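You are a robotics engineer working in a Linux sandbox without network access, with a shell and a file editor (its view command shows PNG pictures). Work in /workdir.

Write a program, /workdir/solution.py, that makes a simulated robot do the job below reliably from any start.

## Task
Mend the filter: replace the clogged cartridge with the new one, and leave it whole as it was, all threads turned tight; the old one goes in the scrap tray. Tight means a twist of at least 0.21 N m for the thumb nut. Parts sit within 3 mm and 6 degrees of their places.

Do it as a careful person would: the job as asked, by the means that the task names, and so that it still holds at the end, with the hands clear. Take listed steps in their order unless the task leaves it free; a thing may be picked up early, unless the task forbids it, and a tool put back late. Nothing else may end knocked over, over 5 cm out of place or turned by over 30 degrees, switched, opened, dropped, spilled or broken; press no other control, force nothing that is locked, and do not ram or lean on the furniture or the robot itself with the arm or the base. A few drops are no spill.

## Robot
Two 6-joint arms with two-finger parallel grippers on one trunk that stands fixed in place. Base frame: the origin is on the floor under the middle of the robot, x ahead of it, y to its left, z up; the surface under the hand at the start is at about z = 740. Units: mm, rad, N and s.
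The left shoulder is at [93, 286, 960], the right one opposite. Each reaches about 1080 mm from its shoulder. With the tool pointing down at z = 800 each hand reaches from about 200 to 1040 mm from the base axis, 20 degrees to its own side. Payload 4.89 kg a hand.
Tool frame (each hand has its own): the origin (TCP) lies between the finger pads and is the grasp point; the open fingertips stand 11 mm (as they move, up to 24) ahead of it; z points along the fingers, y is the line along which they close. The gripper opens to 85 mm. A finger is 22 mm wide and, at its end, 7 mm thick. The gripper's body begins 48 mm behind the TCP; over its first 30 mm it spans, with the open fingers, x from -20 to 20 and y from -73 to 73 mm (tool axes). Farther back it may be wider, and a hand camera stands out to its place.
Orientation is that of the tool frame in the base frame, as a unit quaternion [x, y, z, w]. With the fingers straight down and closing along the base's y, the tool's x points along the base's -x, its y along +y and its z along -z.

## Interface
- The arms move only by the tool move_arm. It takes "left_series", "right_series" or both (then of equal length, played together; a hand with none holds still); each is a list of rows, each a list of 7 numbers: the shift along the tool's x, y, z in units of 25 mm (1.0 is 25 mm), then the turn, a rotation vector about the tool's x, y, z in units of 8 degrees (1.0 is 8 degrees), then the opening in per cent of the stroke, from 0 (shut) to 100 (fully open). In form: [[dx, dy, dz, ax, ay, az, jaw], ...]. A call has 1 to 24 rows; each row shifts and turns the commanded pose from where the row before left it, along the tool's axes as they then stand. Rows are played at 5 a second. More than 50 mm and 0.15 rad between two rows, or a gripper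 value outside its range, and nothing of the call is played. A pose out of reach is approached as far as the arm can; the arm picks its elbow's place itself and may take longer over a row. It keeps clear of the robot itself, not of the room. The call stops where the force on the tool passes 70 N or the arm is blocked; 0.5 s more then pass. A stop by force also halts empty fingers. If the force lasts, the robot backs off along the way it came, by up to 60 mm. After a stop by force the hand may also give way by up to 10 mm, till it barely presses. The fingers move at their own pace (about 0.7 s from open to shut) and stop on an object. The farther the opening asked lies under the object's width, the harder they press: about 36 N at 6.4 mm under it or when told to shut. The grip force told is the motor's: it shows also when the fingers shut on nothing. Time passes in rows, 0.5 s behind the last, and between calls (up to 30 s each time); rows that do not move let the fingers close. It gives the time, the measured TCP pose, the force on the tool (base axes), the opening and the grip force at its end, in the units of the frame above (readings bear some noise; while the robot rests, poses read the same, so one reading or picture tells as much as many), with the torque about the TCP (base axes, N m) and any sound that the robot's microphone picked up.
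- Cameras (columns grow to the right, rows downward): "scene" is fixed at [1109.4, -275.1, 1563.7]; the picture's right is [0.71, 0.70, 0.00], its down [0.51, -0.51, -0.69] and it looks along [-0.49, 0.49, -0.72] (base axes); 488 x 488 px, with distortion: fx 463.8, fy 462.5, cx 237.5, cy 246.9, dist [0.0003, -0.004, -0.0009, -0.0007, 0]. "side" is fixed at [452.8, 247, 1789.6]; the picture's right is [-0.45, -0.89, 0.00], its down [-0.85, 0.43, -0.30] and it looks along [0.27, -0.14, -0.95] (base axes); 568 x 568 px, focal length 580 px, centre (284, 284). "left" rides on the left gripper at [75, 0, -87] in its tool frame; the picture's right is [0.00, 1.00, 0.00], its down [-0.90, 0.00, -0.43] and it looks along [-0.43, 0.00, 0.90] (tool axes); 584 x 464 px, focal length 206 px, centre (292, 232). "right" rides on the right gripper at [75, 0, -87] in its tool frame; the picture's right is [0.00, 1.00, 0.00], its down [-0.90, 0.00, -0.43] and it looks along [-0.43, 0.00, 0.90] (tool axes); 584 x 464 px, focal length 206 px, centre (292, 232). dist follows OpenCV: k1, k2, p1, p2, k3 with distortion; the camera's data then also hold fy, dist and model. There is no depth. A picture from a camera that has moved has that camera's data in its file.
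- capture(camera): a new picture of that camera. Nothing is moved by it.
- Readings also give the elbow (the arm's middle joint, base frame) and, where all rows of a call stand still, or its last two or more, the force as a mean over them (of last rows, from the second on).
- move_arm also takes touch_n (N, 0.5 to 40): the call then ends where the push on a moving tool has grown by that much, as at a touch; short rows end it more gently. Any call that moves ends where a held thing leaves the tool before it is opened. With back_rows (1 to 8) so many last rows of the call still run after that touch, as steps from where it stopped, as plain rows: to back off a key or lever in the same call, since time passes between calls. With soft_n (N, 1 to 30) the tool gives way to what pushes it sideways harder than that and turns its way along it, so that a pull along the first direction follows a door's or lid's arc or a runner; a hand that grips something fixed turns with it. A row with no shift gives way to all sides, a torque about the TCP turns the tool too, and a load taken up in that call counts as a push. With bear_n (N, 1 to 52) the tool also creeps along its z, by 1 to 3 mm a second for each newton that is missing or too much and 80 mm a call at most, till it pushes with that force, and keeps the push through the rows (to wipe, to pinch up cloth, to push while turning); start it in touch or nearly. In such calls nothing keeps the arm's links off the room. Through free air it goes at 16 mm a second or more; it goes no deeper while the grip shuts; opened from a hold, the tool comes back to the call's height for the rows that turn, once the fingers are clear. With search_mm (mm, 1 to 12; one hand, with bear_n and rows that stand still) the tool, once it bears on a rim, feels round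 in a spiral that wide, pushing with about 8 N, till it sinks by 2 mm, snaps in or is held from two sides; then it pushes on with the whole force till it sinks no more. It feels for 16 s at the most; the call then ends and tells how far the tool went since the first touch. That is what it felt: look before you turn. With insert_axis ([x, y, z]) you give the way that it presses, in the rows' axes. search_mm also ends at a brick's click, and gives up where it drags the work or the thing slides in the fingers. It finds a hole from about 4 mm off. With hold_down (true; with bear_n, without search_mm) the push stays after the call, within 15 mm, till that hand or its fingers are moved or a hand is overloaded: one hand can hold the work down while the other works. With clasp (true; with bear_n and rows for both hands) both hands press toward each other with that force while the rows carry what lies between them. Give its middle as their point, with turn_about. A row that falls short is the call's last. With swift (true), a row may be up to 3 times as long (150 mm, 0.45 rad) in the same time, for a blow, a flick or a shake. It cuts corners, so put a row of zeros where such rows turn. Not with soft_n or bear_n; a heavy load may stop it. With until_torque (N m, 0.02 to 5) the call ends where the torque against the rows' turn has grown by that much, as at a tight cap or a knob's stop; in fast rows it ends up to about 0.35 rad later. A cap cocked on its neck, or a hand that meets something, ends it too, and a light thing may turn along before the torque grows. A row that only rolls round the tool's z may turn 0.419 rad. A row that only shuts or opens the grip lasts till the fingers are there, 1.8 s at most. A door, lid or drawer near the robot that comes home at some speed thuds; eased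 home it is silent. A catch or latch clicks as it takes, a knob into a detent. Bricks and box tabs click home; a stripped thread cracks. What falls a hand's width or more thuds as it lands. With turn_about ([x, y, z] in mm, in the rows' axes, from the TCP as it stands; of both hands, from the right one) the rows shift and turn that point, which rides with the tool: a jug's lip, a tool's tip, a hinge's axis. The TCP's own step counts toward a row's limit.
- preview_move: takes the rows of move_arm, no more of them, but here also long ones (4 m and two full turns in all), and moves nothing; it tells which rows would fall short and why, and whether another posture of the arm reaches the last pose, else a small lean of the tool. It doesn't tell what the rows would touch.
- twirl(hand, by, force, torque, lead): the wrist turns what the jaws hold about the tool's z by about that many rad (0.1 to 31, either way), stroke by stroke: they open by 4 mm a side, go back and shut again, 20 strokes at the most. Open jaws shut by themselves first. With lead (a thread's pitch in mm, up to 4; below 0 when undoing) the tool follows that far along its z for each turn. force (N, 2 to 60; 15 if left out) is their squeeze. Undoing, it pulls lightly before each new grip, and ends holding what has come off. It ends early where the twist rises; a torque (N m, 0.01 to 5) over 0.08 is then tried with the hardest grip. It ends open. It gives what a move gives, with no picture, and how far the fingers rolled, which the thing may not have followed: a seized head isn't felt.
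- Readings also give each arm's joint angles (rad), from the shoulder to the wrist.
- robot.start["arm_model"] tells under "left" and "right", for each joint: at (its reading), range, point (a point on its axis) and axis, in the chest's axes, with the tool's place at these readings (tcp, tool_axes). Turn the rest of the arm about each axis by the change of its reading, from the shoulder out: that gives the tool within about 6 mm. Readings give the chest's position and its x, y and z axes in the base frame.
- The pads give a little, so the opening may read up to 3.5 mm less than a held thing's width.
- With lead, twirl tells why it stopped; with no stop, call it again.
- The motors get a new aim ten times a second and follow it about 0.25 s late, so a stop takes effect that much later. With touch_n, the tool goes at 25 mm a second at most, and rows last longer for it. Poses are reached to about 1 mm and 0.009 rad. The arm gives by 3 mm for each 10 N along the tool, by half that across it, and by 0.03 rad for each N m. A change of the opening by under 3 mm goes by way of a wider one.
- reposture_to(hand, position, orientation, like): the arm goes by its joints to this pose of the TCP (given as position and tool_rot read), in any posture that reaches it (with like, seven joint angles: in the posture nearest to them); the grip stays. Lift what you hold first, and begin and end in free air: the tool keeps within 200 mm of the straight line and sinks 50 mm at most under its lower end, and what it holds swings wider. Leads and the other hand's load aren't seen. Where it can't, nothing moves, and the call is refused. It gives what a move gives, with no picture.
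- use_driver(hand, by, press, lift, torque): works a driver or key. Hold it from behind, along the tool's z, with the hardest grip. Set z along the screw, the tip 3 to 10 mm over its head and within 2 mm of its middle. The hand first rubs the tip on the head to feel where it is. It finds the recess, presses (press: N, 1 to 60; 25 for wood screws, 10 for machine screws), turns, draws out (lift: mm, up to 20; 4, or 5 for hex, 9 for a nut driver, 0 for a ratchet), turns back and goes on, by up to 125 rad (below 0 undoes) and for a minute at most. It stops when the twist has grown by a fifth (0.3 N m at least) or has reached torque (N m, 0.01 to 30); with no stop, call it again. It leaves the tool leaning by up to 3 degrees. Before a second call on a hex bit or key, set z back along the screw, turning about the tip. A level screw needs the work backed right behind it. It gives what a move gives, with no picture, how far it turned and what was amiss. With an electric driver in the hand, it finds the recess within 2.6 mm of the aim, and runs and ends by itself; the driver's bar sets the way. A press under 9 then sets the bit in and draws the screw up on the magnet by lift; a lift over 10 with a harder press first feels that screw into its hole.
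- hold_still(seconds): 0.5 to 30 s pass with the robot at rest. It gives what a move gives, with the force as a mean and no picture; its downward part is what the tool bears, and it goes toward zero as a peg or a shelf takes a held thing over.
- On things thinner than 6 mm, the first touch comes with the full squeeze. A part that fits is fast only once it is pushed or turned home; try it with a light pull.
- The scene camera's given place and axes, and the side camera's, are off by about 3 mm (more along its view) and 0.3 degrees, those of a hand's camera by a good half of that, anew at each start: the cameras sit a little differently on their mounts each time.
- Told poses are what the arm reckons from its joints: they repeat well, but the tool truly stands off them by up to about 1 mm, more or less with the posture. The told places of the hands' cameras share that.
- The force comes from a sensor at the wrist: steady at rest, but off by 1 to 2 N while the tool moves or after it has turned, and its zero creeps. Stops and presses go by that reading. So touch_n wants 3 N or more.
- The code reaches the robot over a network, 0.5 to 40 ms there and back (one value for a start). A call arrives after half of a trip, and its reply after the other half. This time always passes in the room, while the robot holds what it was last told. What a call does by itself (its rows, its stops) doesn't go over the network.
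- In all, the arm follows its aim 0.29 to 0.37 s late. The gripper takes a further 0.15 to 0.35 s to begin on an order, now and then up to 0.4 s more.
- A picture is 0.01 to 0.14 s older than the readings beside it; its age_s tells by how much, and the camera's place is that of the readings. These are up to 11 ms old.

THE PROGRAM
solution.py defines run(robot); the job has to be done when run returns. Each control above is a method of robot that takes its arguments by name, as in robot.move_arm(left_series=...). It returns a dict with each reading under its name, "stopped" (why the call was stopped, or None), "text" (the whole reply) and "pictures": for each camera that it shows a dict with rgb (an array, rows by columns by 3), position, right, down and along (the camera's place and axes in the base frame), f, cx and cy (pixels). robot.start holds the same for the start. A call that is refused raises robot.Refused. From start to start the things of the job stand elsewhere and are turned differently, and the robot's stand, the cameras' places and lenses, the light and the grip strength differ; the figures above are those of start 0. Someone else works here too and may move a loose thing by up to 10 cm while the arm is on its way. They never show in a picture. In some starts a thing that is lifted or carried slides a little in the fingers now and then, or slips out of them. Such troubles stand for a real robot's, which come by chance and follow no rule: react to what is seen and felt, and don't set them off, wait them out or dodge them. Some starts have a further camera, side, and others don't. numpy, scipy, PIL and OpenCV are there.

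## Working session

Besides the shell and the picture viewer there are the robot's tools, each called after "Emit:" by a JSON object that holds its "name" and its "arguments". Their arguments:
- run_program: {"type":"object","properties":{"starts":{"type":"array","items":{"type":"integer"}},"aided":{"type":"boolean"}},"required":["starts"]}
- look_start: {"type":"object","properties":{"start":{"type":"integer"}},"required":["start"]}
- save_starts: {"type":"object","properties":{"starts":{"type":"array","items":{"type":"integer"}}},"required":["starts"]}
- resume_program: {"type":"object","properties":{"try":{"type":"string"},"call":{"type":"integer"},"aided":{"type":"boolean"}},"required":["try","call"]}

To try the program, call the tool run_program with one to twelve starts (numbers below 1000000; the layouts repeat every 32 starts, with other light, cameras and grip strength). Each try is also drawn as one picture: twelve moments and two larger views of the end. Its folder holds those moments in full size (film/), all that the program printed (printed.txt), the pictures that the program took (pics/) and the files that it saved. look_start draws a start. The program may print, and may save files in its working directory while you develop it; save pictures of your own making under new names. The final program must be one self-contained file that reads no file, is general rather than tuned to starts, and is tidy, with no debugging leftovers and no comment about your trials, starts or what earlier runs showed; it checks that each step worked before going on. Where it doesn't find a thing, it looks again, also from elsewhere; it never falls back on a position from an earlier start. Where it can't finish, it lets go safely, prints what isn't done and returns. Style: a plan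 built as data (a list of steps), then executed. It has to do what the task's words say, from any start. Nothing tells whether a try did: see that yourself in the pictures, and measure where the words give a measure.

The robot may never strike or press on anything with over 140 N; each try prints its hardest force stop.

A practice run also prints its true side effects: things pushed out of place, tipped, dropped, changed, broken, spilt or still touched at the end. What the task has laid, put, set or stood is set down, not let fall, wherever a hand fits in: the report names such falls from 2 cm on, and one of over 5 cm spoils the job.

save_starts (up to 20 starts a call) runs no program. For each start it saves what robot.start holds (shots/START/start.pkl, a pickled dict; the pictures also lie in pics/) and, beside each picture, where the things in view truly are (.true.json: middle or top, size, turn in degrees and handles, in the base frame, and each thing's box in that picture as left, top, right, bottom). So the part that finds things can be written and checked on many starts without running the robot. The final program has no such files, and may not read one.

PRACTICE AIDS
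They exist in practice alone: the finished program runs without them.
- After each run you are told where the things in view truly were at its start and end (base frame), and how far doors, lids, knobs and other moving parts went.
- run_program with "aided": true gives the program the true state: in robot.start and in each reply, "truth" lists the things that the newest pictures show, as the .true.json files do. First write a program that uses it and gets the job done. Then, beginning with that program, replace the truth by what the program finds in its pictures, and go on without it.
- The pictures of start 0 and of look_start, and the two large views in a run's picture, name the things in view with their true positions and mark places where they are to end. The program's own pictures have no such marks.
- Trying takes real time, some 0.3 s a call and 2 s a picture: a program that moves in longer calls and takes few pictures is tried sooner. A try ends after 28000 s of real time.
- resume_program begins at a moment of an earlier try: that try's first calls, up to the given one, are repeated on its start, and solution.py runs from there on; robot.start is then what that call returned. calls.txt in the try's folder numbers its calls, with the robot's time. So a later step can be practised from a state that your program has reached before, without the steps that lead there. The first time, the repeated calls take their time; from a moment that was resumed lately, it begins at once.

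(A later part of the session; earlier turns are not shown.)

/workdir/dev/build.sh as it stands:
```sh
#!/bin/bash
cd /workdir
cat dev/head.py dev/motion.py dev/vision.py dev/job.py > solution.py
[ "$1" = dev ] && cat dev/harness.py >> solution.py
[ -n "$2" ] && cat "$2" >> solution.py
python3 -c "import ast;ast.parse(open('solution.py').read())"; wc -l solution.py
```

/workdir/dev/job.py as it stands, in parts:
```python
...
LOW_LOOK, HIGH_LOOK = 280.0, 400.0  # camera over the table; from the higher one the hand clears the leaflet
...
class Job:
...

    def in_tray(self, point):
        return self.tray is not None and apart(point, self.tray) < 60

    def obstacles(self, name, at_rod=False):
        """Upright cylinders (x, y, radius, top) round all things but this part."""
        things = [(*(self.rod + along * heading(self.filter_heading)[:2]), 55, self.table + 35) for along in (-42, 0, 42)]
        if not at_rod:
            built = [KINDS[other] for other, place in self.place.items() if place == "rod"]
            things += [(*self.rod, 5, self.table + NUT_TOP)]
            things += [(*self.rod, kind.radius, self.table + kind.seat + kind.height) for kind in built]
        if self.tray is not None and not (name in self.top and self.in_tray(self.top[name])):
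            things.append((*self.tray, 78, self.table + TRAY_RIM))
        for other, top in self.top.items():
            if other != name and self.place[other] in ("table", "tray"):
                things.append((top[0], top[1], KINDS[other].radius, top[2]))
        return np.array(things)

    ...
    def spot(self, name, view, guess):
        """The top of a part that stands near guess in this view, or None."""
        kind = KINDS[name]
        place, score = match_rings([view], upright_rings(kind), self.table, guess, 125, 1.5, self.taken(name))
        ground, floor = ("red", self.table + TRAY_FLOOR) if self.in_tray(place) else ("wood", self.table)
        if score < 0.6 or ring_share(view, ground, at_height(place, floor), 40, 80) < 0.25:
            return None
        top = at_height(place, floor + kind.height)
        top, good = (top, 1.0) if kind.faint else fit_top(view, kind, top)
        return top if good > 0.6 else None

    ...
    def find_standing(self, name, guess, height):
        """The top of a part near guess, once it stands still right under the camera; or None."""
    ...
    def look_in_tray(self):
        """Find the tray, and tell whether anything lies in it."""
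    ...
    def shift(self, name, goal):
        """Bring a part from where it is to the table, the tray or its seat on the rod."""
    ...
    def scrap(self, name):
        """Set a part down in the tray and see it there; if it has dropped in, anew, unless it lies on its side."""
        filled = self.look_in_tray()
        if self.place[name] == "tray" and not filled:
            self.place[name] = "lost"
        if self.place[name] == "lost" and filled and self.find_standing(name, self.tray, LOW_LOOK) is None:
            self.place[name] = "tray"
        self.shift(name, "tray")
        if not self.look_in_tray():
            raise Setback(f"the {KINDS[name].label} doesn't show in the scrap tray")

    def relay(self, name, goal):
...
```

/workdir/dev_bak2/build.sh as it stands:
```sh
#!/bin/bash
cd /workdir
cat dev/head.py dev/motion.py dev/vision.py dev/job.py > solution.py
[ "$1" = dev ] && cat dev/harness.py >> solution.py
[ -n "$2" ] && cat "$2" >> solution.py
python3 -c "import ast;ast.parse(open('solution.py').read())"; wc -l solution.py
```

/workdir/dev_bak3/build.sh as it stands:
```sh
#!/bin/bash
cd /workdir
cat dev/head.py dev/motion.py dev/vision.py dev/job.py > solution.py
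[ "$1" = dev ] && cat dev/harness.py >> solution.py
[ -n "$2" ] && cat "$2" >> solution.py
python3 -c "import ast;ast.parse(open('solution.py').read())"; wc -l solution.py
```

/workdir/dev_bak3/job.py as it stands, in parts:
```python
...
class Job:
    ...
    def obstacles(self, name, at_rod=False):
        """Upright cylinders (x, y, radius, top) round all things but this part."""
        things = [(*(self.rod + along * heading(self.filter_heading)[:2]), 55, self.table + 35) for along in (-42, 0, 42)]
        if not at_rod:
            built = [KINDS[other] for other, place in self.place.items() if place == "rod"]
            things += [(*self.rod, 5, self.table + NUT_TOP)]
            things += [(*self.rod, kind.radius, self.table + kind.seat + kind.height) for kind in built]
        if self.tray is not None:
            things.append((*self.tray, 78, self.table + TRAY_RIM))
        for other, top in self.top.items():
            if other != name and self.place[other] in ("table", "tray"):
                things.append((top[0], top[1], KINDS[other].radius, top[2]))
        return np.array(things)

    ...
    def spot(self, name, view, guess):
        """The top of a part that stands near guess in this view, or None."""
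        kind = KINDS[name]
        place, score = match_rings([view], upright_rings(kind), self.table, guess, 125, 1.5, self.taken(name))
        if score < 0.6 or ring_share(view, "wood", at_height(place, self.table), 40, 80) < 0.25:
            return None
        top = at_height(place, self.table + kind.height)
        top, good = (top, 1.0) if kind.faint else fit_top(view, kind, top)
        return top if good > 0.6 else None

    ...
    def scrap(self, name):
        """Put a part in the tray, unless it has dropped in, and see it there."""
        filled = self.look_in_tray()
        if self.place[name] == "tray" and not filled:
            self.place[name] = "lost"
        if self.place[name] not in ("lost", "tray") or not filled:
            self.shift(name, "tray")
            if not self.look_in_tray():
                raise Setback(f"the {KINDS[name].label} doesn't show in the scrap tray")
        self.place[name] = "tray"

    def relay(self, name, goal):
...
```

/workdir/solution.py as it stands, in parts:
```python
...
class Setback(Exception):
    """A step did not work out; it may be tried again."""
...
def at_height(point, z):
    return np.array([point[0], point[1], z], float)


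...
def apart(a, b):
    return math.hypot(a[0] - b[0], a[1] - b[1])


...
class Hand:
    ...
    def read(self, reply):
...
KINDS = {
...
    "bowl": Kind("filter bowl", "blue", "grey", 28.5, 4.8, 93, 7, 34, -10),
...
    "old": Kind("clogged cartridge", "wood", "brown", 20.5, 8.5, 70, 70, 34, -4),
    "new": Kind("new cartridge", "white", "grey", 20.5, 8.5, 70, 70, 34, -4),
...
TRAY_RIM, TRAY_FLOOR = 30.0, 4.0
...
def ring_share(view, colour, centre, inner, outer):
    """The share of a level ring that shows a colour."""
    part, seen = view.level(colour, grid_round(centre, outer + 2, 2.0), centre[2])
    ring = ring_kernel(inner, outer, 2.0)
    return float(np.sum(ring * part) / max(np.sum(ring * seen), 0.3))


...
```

```bash
cd /workdir && python3 - <<'E'
def sub(f,a,b):
    s=open(f).read(); assert s.count(a)==1,(f,a,s.count(a)); open(f,'w').write(s.replace(a,b))
j='dev/job.py'
sub(j,'''        if self.tray is not None and not (name in self.top and self.in_tray(self.top[name])):
''','''        if self.tray is not None:
''')
sub(j,'''    def in_tray(self, point):
        return self.tray is not None and apart(point, self.tray) < 60

''','')
sub(j,'''        ground, floor = ("red", self.table + TRAY_FLOOR) if self.in_tray(place) else ("wood", self.table)
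        if score < 0.6 or ring_share(view, ground, at_height(place, floor), 40, 80) < 0.25:
            return None
        top = at_height(place, floor + kind.height)
''','''        if score < 0.6 or ring_share(view, "wood", at_height(place, self.table), 40, 80) < 0.25:
            return None
        top = at_height(place, self.table + kind.height)
''')
sub(j,'''        """Set a part down in the tray and see it there; if it has dropped in, anew, unless it lies on its side."""
        filled = self.look_in_tray()
        if self.place[name] == "tray" and not filled:
            self.place[name] = "lost"
        if self.place[name] == "lost" and filled and self.find_standing(name, self.tray, LOW_LOOK) is None:
            self.place[name] = "tray"
        self.shift(name, "tray")
        if not self.look_in_tray():
            raise Setback(f"the {KINDS[name].label} doesn't show in the scrap tray")
''','''        """Put a part in the tray, unless it has dropped in, and see it there."""
        filled = self.look_in_tray()
        if self.place[name] == "tray" and not filled:
            self.place[name] = "lost"
        if self.place[name] not in ("lost", "tray") or not filled:
            self.shift(name, "tray")
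            if not self.look_in_tray():
                raise Setback(f"the {KINDS[name].label} doesn't show in the scrap tray")
        self.place[name] = "tray"
''')
E
diff dev_bak3/job.py dev/job.py | head -150; dev/build.sh; python3 -m pyflakes solution.py 2>&1 | head; awk 'length>125' solution.py | wc -l
```

```text
14,16c14,18
< # For turning a fallen part: the hand's lean where the part lies, and where it stands.
< QUARTER_TURNS = np.radians([(20, -70), (30, -60), (45, -45), (-45, 45)])
< NECK = 22.0                         # there it is held so far from its upper end
---
> SIDEWAYS = sorted(YAWS, key=lambda yaw: abs(abs(yaw) - 2.2))
> # For righting a fallen part: the hand's lean where the part lies, and where it stands; the last only moves it.
> TURNS = np.radians([(20, -70), (30, -60), (45, -45), (-45, 45), (0, 0)])
> NECK = 22.0                         # there it is held so far from its upper end,
> LOWEST = 29.0                       # but with the TCP so high that the fingers clear the table
239c241
<         """The middle of a tall part on its side or its head, and the way from there to its foot; or None."""
---
>         """The middle of a part on its side, or of the bowl on its head, and the way from there to its foot; or None."""
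241,242d242
<         if not kind.flank:
<             return None
244c244
<             view.hide(np.array([x, y, top]), radius + 2, top - self.table)
---
>             view.hide(np.array([x, y, top]), radius * (1.2 if kind.flat else 1.05), top - self.table)
386c386
<         """Bring the open fingers round a part; on the table, only if it still stands there."""
---
>         """Bring the open fingers round a part; on the table, only if it is seen there still or was found there twice."""
392,393c392,399
<             again, good = fit_top(self.look(), kind, top)
<             if good < 0.45 or apart(again, top) > 2.5:
---
>             view = self.look()
>             again, good = fit_top(view, kind, top)
>             if name == "nut" and good > 0.45 and collar_up(view, top):
>                 self.turn_fallen(name, top, UP, self.look_down_on(top, HIGH_LOOK))
>                 raise Setback("the thumb nut stood on its head")
>             if good > 0.45 and apart(again, top) < 2.5:
>                 top = (top + again) / 2
>             elif sum(apart(place, top) < 3 for place, _ in self.misses) < 2:
395d400
<             top = (top + again) / 2
481,483c486,492
<         if not any(abs(self.sink(top)) < 3.2 for _ in range(3)):
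<             raise Setback(f"the {KINDS[self.hold.name].label} didn't come to stand on the {place}")
<         self.release(place)
---
>         """Let go once the part bears at the right height, going by the look before the touch or the one after it."""
>         for _ in range(3):
>             before = self.hold.slide
>             over = self.sink(top)
>             if min(abs(over), abs(over + self.hold.slide - before)) < 3.2:
>                 return self.release(place)
>         raise Setback(f"the {KINDS[self.hold.name].label} didn't come to stand on the {place}")
488c497
<         for _ in range(3):
---
>         for _ in range(4):
542c551,552
<         kind = KINDS[name]
---
>         kind, foot = KINDS[name], heading(yaw) * np.sign(leans[0])
>         neck = max(kind.height - NECK, LOWEST - 2)
544,546c554,555
<             return at_height(middle, self.table + kind.height - NECK), yaw, leans[1]
<         foot = heading(yaw) * np.sign(leans[0])
<         return at_height(middle, self.table + 29) - foot * (kind.height / 2 - NECK), yaw, leans[0]
---
>             return at_height(middle, self.table + neck) + foot * (LOWEST - kind.radius), yaw, leans[1]
>         return at_height(middle, self.table + LOWEST) - foot * (neck - kind.height / 2), yaw, leans[0]
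548,551c557,559
<     def plan_turn(self, name, middle, foot, view):
<         """Poses for taking a fallen part and for setting it down a quarter turn further."""
<         upturned = foot[2] > 0
<         sideways = sorted(YAWS, key=lambda yaw: abs(abs(yaw) - 2.2))
---
>     def best_pick(self, name, middle, foot):
>         """The best way to take a fallen part: its merit, the pose and the leans."""
>         kind, upturned = KINDS[name], foot[2] > 0.5
553c561
<         for leans in QUARTER_TURNS:
---
>         for leans in TURNS[-3:] if kind.flat else TURNS:
555,557c563,565
<             period = math.tau if name == "bowl" else math.pi
<             yaws = sideways if upturned else [along + period * k + off for off in (0, -0.2, 0.2) for k in range(-3, 2)]
<             for yaw in yaws:
---
>             period = math.tau if kind.headed and any(leans) else math.pi
>             yaws = SIDEWAYS if upturned else [along + period * k + off for off in (0, -0.2, 0.2) for k in range(-3, 2)]
>             for yaw in (yaw for yaw in yaws if abs(yaw) < 3.7):
559,567c567,581
<                 if abs(yaw) < 3.7:
<                     backward = max(0.0, -attitude(*pose[1:])[0, 2] - 0.35)
<                     picks.append((self.room(name, *pose) - 10 * backward, pose, leans))
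<         room, pick, leans = max(picks, key=lambda option: option[0])
<         if room > -12:
<             for spot in itertools.islice(self.bare_spots(name, view, [self.hand.chain], middle, 55), 0, 600, 8):
<                 for yaw in sideways:
<                     put = self.turning_pose(name, spot, yaw, leans, not upturned)
<                     if attitude(*put[1:])[0, 2] > -0.05 and self.room(name, *put) >= ROOM:
---
>                 drawback = 10 * max(0.0, -attitude(*pose[1:])[0, 2] - 0.35) if any(leans) else ROOM - 2
>                 picks.append((self.room(name, *pose) - drawback, pose, leans))
>         return max(picks, key=lambda pick: pick[0])
> 
>     def plan_turn(self, name, middle, foot, view):
>         """Poses for taking a fallen part and for setting it down: upright, or so that there is room to go on."""
>         merit, pick, leans = self.best_pick(name, middle, foot)
>         standing = (foot[2] > 0.5) != any(leans)
>         spots = self.bare_spots(name, view, [self.hand.chain], middle, 55) if merit > -12 else ()
>         for spot in itertools.islice(spots, 0, 600, 8):
>             for yaw in SIDEWAYS:
>                 put = self.turning_pose(name, spot, yaw, leans, standing)
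>                 if attitude(*put[1:])[0, 2] > -0.05 and self.room(name, *put) >= ROOM:
>                     turned = attitude(*put[1:]) @ attitude(*pick[1:]).T @ foot
>                     if (standing and any(leans)) or self.best_pick(name, spot, turned)[0] > ROOM / 2:
574c588
<         for height in np.arange(self.table + 95, self.clear_height(), 30):
---
>         for height in np.arange(max(pick[0][2], put[0][2]) + 24, self.clear_height(), 30):
582c596
<         """Lay down a part that stands on its head, or stand up one that lies."""
---
>         """Lay down a part that stands on its head, stand up one that lies, or first move it to where there is room."""
1318 solution.py
python3.13: No module named pyflakes
0
```

```bash
cd /workdir && ls && cat dev/build.sh && wc -l solution.py
```

```text
dev
dev_bak1
dev_bak2
dev_bak3
pics
runs
shots
solution.py
start0
#!/bin/bash
cd /workdir
cat dev/head.py dev/motion.py dev/vision.py dev/job.py > solution.py
[ "$1" = dev ] && cat dev/harness.py >> solution.py
[ -n "$2" ] && cat "$2" >> solution.py
python3 -c "import ast;ast.parse(open('solution.py').read())"; wc -l solution.py
1318 solution.py
```

```bash
cd /workdir && sed -n 1,420p solution.py
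```

```text
"""Replace the water filter's clogged cartridge.

The thumb nut, bowl and press plate come off the central rod and are stood on the table, the clogged
cartridge goes in the scrap tray, and the filter is built up again round the new one and turned tight.
Lengths are in mm, in the robot's base frame.
"""
import itertools
import math
from dataclasses import dataclass, replace

import cv2
import numpy as np
from scipy import ndimage
from scipy.optimize import least_squares
from scipy.spatial.transform import Rotation

UP = np.array([0.0, 0.0, 1.0])
TOOL_DOWN = np.diag([-1.0, 1.0, -1.0])
STROKE = 85.0
FINGERTIPS = 24.0
CAMERA = np.array([75.0, 0.0, -87.0])
WRIST_FOLD = 2.4                    # bent farther, the wrist brings the hand against the forearm


class Setback(Exception):
    """A step did not work out; it may be tried again."""


class OutOfReach(Setback):
    """The working hand has no pose for a place."""


def turn(vector):
    return Rotation.from_rotvec(vector).as_matrix()


def rotvec(matrix):
    return Rotation.from_matrix(matrix).as_rotvec()


def attitude(yaw, lean):
    """Tool axes: fingers down, leaned about the closing line, then turned about the vertical."""
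    return turn([0, 0, yaw]) @ turn([0, -lean, 0]) @ TOOL_DOWN


def at_height(point, z):
    return np.array([point[0], point[1], z], float)


def heading(angle):
    return np.array([math.cos(angle), math.sin(angle), 0.0])


def apart(a, b):
    return math.hypot(a[0] - b[0], a[1] - b[1])


class Chain:
    """The arm's joints, for telling what it reaches and where its wrist then is."""

    def __init__(self, start, side):
        model = start["arm_model"][side]
        chest = np.array(start["chest axes"], float)
        origin = np.array(start["chest position"], float)
        live = [i for i, axis in enumerate(model["axis"]) if any(axis)]
        self.rest = np.array(model["at"])[live]
        self.limits = np.array(model["range"])[live]
        self.limits[-2, 1] = WRIST_FOLD
        self.points = np.array(model["point"])[live] @ chest + origin
        axes = np.array(model["axis"])[live] @ chest
        self.axes = axes / np.linalg.norm(axes, axis=1, keepdims=True)
        self.tcp = np.array(model["tcp"]) @ chest + origin
        self.tool = (np.array(model["tool_axes"]) @ chest).T
        self.base = self.points[0]

    def forward(self, joints):
        rot, shift = np.eye(3), np.zeros(3)
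        points, axes = [], []
        steps = Rotation.from_rotvec(self.axes * (joints - self.rest)[:, None]).as_matrix()
        for point, axis, step in zip(self.points, self.axes, steps):
            points.append(rot @ point + shift)
            axes.append(rot @ axis)
            shift = shift + rot @ (point - step @ point)
            rot = rot @ step
        return np.array(points), np.array(axes), rot @ self.tcp + shift, rot @ self.tool

    def bearing(self, point):
        return math.atan2(point[1] - self.base[1], point[0] - self.base[0])

    def solve(self, position, yaw, lean):
        """The joints' places with the tool at this pose, or None where it is out of easy reach."""
        swing = self.bearing(position) - self.bearing(self.tcp)
        rest_yaw = math.atan2(-self.tool[0, 1], self.tool[1, 1])
        joints = self.rest.copy()
        joints[0] += swing * self.axes[0, 2]
        joints[-1] += (yaw - rest_yaw - swing) * self.axes[-1, 2]
        low, high = self.limits[:, 0] + 0.12, self.limits[:, 1] - 0.12
        wanted = attitude(yaw, lean)
        for _ in range(25):
            joints = np.clip(joints, low, high)
            points, axes, tcp, tool = self.forward(joints)
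            miss = np.r_[position - tcp, 300 * rotvec(wanted @ tool.T)]
            if np.linalg.norm(miss) < 0.5:
                return points
            jacobian = np.c_[np.cross(axes, tcp - points), 300 * axes].T
            step = np.linalg.solve(jacobian.T @ jacobian + 25 * np.eye(len(joints)), jacobian.T @ miss)
            joints = joints + step * min(1.0, 0.4 / np.abs(step).max())
        return None


class Hand:
    """One arm, moved by position, yaw and lean in the base frame."""

    def __init__(self, robot, side):
        self.robot, self.side = robot, side
        self.chain = Chain(robot.start, side)
        self.posture = [float(angle) for angle in robot.start[side + "_joint angles"]]
        self.yaw, self.roll = 0.0, self.posture[-1]
        self.read(robot.start)
        self.resync()
        self.opening = min(self.width, STROKE)
        self.mount = np.zeros(6)

    def read(self, reply):
        side = self.side
        self.position = np.array(reply[side + "_position"], float)
        self.axes = Rotation.from_quat(reply[side + "_tool_rot"]).as_matrix()
        self.width = reply[side + "_width"]
        self.rolled = reply[side + "_joint angles"][-1] - self.roll
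        self.roll += self.rolled
        self.stopped = reply["stopped"]
        return reply

    def resync(self, yaw=None):
        """Take the measured pose for the commanded one, as after a stop."""
        near = self.yaw if yaw is None else yaw
        measured = math.atan2(-self.axes[0, 1], self.axes[1, 1])
        self.yaw = near + math.remainder(measured - near, math.tau)
        self.lean = math.atan2(-self.axes[2, 0], -self.axes[2, 2])
        self.aim, self.aim_axes = self.position.copy(), self.axes.copy()

    def lowest(self):
        """The height of the fingertips' lower corners."""
        return self.position[2] - FINGERTIPS * math.cos(self.lean) - 11 * abs(math.sin(self.lean))

    def play(self, rows, **options):
        jaw = float(np.clip(100 * self.opening / STROKE, 0, 100))
        series = [[float(v) for v in row] + [jaw] for row in rows]
        self.read(self.robot.move_arm(**{self.side + "_series": series}, **options))

    def move(self, position, yaw=None, lean=None, step=40.0, opening=None, touch=None):
        """Go along a straight line; tell whether the whole way was gone."""
        if opening is not None:
            self.opening = opening
        start = np.r_[self.aim, self.yaw, self.lean]
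        end = np.r_[position, self.yaw if yaw is None else yaw, self.lean if lean is None else lean]
        way = end - start
        count = max(1, math.ceil(np.linalg.norm(way[:3]) / step), math.ceil(np.linalg.norm(way[3:]) / 0.125))
        poses = [start + way * (k + 1) / count for k in range(count)]
        options = {"touch_n": touch} if touch else {}
        for first in range(0, count, 24):
            rows, yaw_before = [], self.yaw
            for pose in poses[first:first + 24]:
                axes = attitude(*pose[3:])
                shift = self.aim_axes.T @ (pose[:3] - self.aim) / 25
                rows.append(np.r_[shift, np.degrees(rotvec(self.aim_axes.T @ axes)) / 8])
                self.aim, self.aim_axes, self.yaw, self.lean = pose[:3], axes, pose[3], pose[4]
            self.play(rows, **options)
            if self.stopped or np.linalg.norm(self.position - self.aim) > 5:
                self.resync((yaw_before + self.yaw) / 2)
                return False
            self.aim = self.aim + 0.4 * (self.position - self.aim)
        return True

    def reaches(self, start, end):
        """Whether the arm has a posture all along the straight way between two poses (x, y, z, yaw, lean)."""
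        way = end - start
        count = max(1, math.ceil(np.linalg.norm(way[:3]) / 80), math.ceil(np.linalg.norm(way[3:]) / 0.2))
        poses = (start + way * (k + 1) / count for k in range(count))
        return all(self.chain.solve(pose[:3], *pose[3:]) is not None for pose in poses)

    def route(self, position, yaw, lean):
        """Stops on the way to a pose: where the tool can't turn at full stretch, it turns nearer to the robot."""
        start, end = np.r_[self.aim, self.yaw, self.lean], np.r_[position, yaw, lean]
        if self.reaches(start, end):
            return [end]
        base = self.chain.base
        for reach in range(900, 500, -60):
            near = [pose + np.r_[base[:2] - pose[:2], 0, 0, 0] * max(0.0, 1 - reach / apart(pose, base))
                    for pose in (start, end)]
            if self.reaches(*near) and self.reaches(near[1], end):
                return near + [end]
        raise OutOfReach(f"the hand has no way to {np.round(position)}")

    def swing(self, position):
        """Go by the joints to point straight down at a place, in the posture of the start."""
        self.read(self.robot.reposture_to(hand=self.side, position=position.tolist(), like=self.posture,
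                                          orientation=Rotation.from_matrix(TOOL_DOWN).as_quat().tolist()))
        self.resync(0.0)

    def trim(self, position):
        """Take out the fraction of a millimetre by which the hand stands beside a place."""
        for _ in range(3):
            miss = at_height(position - self.position, 0)
            if np.linalg.norm(miss) < 0.4:
                break
            self.move(self.aim + miss)

    def search(self):
        """Bear down lightly and feel round for the way in."""
        down = [float(v) for v in self.axes.T @ -UP]
        self.play([np.zeros(6)] * 2, bear_n=9, search_mm=3.5, insert_axis=down)
        self.resync()

    def grip(self, opening):
        self.opening = opening
        self.play([np.zeros(6)])

    def rest(self, seconds=0.5):
        self.read(self.robot.hold_still(seconds=seconds))

    def twirl(self, **options):
        """Turn a nut stroke by stroke till that ends by itself; tell why it ended."""
        for _ in range(5):
            self.read(self.robot.twirl(hand=self.side, **options))
            self.resync(self.yaw + self.rolled * self.chain.axes[-1, 2])
            if self.stopped:
                return self.stopped
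        return "it turns on and on"

    def outline(self, position, yaw, lean, opening):
        """Balls (x, y, z, radius) that cover the hand and wrist, or None where it can't reach."""
        joints = self.chain.solve(position, yaw, lean)
        if joints is None:
            return None
        half = opening / 2
        local = [(80, 0, -98, 22), (-45, 0, -100, 22), (0, 0, -72, 24), (0, 0, -130, 42), (0, 0, -190, 42)]
        for sign in (-1, 1):
            local += [(0, sign * (half + 4), z, 10) for z in (12, -4)]
            local += [(0, sign * (half + 16), -30, 18), (0, sign * 56, -62, 20)]
        balls = np.array(local, float)
        balls[:, :3] = balls[:, :3] @ attitude(yaw, lean).T + position
        return np.r_[balls, np.c_[joints[-3:], np.full(3, 62.0)]]


@dataclass(frozen=True)
class Kind:
    """A round part with a hole along its axis."""
    label: str
    colour: str      # of its top
    flank: str       # its colour where it lies on its side
    radius: float
    hole: float
    height: float
    skirt: float     # height of the side wall that has the top's radius and stands out as well
    seat: float      # its underside over the table when it is in the filter
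    grip: float      # TCP over its top when it is held

    @property
    def faint(self):
        """Whether its top's outline is lost against the table."""
        return self.colour == "wood"

    @property
    def flat(self):
        return self.height < 2 * self.radius

    @property
    def headed(self):
        """Whether its two ends differ."""
        return self.skirt < self.height


KINDS = {
    "nut": Kind("thumb nut", "white", "white", 16.0, 3.7, 18, 11, 127, 7),
    "bowl": Kind("filter bowl", "blue", "grey", 28.5, 4.8, 93, 7, 34, -10),
    "plate": Kind("press plate", "black", "black", 18.5, 4.8, 12, 12, 104, 13.5),
    "old": Kind("clogged cartridge", "wood", "brown", 20.5, 8.5, 70, 70, 34, -4),
    "new": Kind("new cartridge", "white", "grey", 20.5, 8.5, 70, 70, 34, -4),
}
NUT_TOP = 145.0
TRAY_RIM, TRAY_FLOOR = 30.0, 4.0

# Round templates: (height over the table, inner radius, outer radius, colour, weight).
FILTER_RINGS = [(NUT_TOP, 5, 14, "white", 0.45), (NUT_TOP, 19, 27, "white", -0.4),
                (127, 19, 27, "blue", 0.3), (34, 30, 38, "blue", 0.25), (0, 110, 125, "white", -0.5)]
UPTURNED_BOWL_RINGS = [(7, 7, 22, "blue", 0.8), (93, 23, 36, "blue", -0.8), (93, 22, 27, "grey", 0.2),
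                       (0, 55, 95, "wood", 0.5)]
# Oblong templates: (middle along the length, length, width, colour, weight).
FILTER_BOXES = [(0, 116, 70, "blue", 1.0)]
TRAY_BOXES = [(0, 130, 110, "red", 1.6), (0, 170, 150, "red", -1.0)]


def upright_rings(kind):
    top, colour, radius = kind.height, kind.colour, kind.radius
    if kind.faint:
        return [(top, 0, kind.hole - 2, "dark", 0.8), (top, kind.hole + 3, radius, "dark", -0.8),
                (top, kind.hole + 3, radius, "grey", -0.8), (0, radius + 8, radius + 25, "wood", 0.2)]
    rings = [(top, kind.hole + 1.5, radius - 1, colour, 0.8), (top, radius + 1.5, radius + 7, colour, -0.7),
             (0, radius + 8, radius + 25, "wood", 0.2)]
    return rings + [(top, 0, kind.hole - 1, colour, -0.3)] * (colour == "white")


def lying_boxes(kind):
    """The part on its side, with its top toward the template's front."""
    half, width, flank = kind.height / 2, 2 * kind.radius - 2, kind.flank
    boxes = [(0, kind.height + 24, width + 24, flank, -2.0), (0, 180, 160, "wood", 0.6)]
    if kind.flat:
        boxes += [((kind.height - kind.skirt) / 3, kind.skirt + 2, width, flank, 1.7)]
        boxes += [(end * (half + 6), 5, width, flank, -1.5) for end in (-1, 1)]
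        head = [(1 - half, 4, 0.4 * width, flank, 0.4), (1 - half, 4, width, flank, -0.4)]
    else:
        boxes += [(0, kind.height - 10, width, flank, 2.0)]
        head = [(end * half, 16, width, kind.colour, end * 0.4) for end in (-1, 1)]
    return boxes + head * kind.headed


def ramp(value, zero, one):
    return np.clip((value - zero) / (one - zero), 0, 1)


def circle(count):
    angles = (np.arange(count) + 0.5) * math.tau / count
    return np.c_[np.cos(angles), np.sin(angles), np.zeros(count)]


def lookup(image, pixels):
    pixels = pixels.astype(np.float32)
    return cv2.remap(image, pixels[..., 0], pixels[..., 1], cv2.INTER_LINEAR)


class View:
    """A picture of the hand's camera, its colours told apart relative to the table's wood."""

    def __init__(self, picture, width, mount):
        self.told_position = np.array(picture["position"], float)
        self.told_axes = np.array([picture[k] for k in ("right", "down", "along")], float).T
        self.focal, self.centre = picture["f"], np.array([picture["cx"], picture["cy"]])
        self.remount(mount)
        self.rgb = cv2.GaussianBlur(picture["rgb"].astype(np.float32), (0, 0), 0.6)
        rows, columns = np.indices(self.rgb.shape[:2])
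        below, aside = rows - self.centre[1], np.abs(columns - self.centre[0])
        gap = (aside < 0.76 * width) & (below < 125)
        self.free = ((below < 13) | gap).astype(np.float32)
        self.colours = self.classify()

    def remount(self, mount):
        self.position = self.told_position + self.told_axes @ mount[:3]
        self.axes = self.told_axes @ turn(mount[3:])

    def classify(self):
        r, g, b = np.moveaxis(np.log(self.rgb + 4), 2, 0)
        cool, red = b - r, r - g
        woody = (self.free > 0) & (cool < -0.4) & (red > 0.1) & (red < 0.55)
        if not woody.any():
            woody = self.free > 0
        cool, red, light = (v - np.median(v[woody]) for v in (cool, red, g))
        blue = ramp(cool, 0.87, 1.07)
        grey = ramp(cool, 0.2, 0.4) * (1 - blue)
        warm = ramp(np.abs(cool), 0.32, 0.2) * ramp(np.abs(red), 0.26, 0.16)
        return {"blue": blue, "red": ramp(red, 0.2, 0.35), "grey": grey,
                "white": grey * ramp(light, -0.1, 0.2), "black": grey * ramp(light, -0.15, -0.4),
                "wood": warm * ramp(light, -0.75, -0.5), "brown": warm * ramp(light, -0.3, -0.5),
                "dark": ramp(light, -0.9, -1.3)}

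    def project(self, points):
        local = (points - self.position) @ self.axes
        return self.centre + self.focal * local[..., :2] / np.maximum(local[..., 2:], 1.0)

    def shows(self, points):
        return bool(lookup(self.free, self.project(points)[None]).min() > 0.5)

    def hide(self, top, radius, height):
        """Disregard the part of the picture that shows an upright cylinder."""
        rim = top + radius * circle(16)
        pixels = np.clip(self.project(np.r_[rim, rim - height * UP]), -5000, 5000)
        cv2.fillConvexPoly(self.free, cv2.convexHull(np.round(pixels).astype(np.int32)), 0.0)

    def level(self, colour, grid, z):
        """How much of the colour, and how much at all, is seen on a level grid."""
        pixels = self.project(np.dstack([grid, np.full(grid.shape[:2], z)]))
        seen = lookup(self.free, pixels)
        return lookup(self.colours[colour].astype(np.float32), pixels) * seen, seen


def grid_round(centre, reach, cell):
    steps = np.arange(-round(reach / cell), round(reach / cell) + 1) * cell
    return np.stack(np.meshgrid(centre[0] + steps, centre[1] + steps, indexing="ij"), -1)


def ring_kernel(inner, outer, cell):
    distance = np.linalg.norm(grid_round((0, 0), outer + cell, cell), axis=-1)
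    kernel = ramp(distance, outer + cell / 2, outer - cell / 2) * ramp(distance, inner - cell / 2 - 0.01, inner + cell / 2)
    return (kernel / kernel.sum()).astype(np.float32)


def box_kernel(middle, length, width, angle, cell):
    offsets = grid_round((0, 0), abs(middle) + math.hypot(length, width) / 2, cell) @ turn([0, 0, angle])[:2, :2]
    outside = (np.abs(offsets - (middle, 0)) - (length / 2, width / 2)).max(axis=-1)
    kernel = ramp(outside, cell / 2, -cell / 2)
    return (kernel / kernel.sum()).astype(np.float32)


def peak(score, grid, centre, reach, avoid):
    score[np.linalg.norm(grid - centre[:2], axis=-1) > reach] = -1
    for x, y, radius in avoid:
        score[np.linalg.norm(grid - (x, y), axis=-1) < radius] = -1
    best = np.unravel_index(np.argmax(score), score.shape)
    return grid[best], float(score[best])


def match_rings(views, rings, table, centre, reach, cell=2.0, avoid=()):
    """The place within reach of centre that fits a round template best in all views, and its score."""
    grid = grid_round(centre, reach + max(ring[2] for ring in rings), cell)
    total, count = np.zeros(grid.shape[:2]), np.zeros(grid.shape[:2])
    for view in views:
        score, shown = 0, None
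        for height, inner, outer, colour, weight in rings:
            kernel = ring_kernel(inner, outer, cell)
            part, seen = (cv2.filter2D(m, -1, kernel) for m in view.level(colour, grid, table + height))
```

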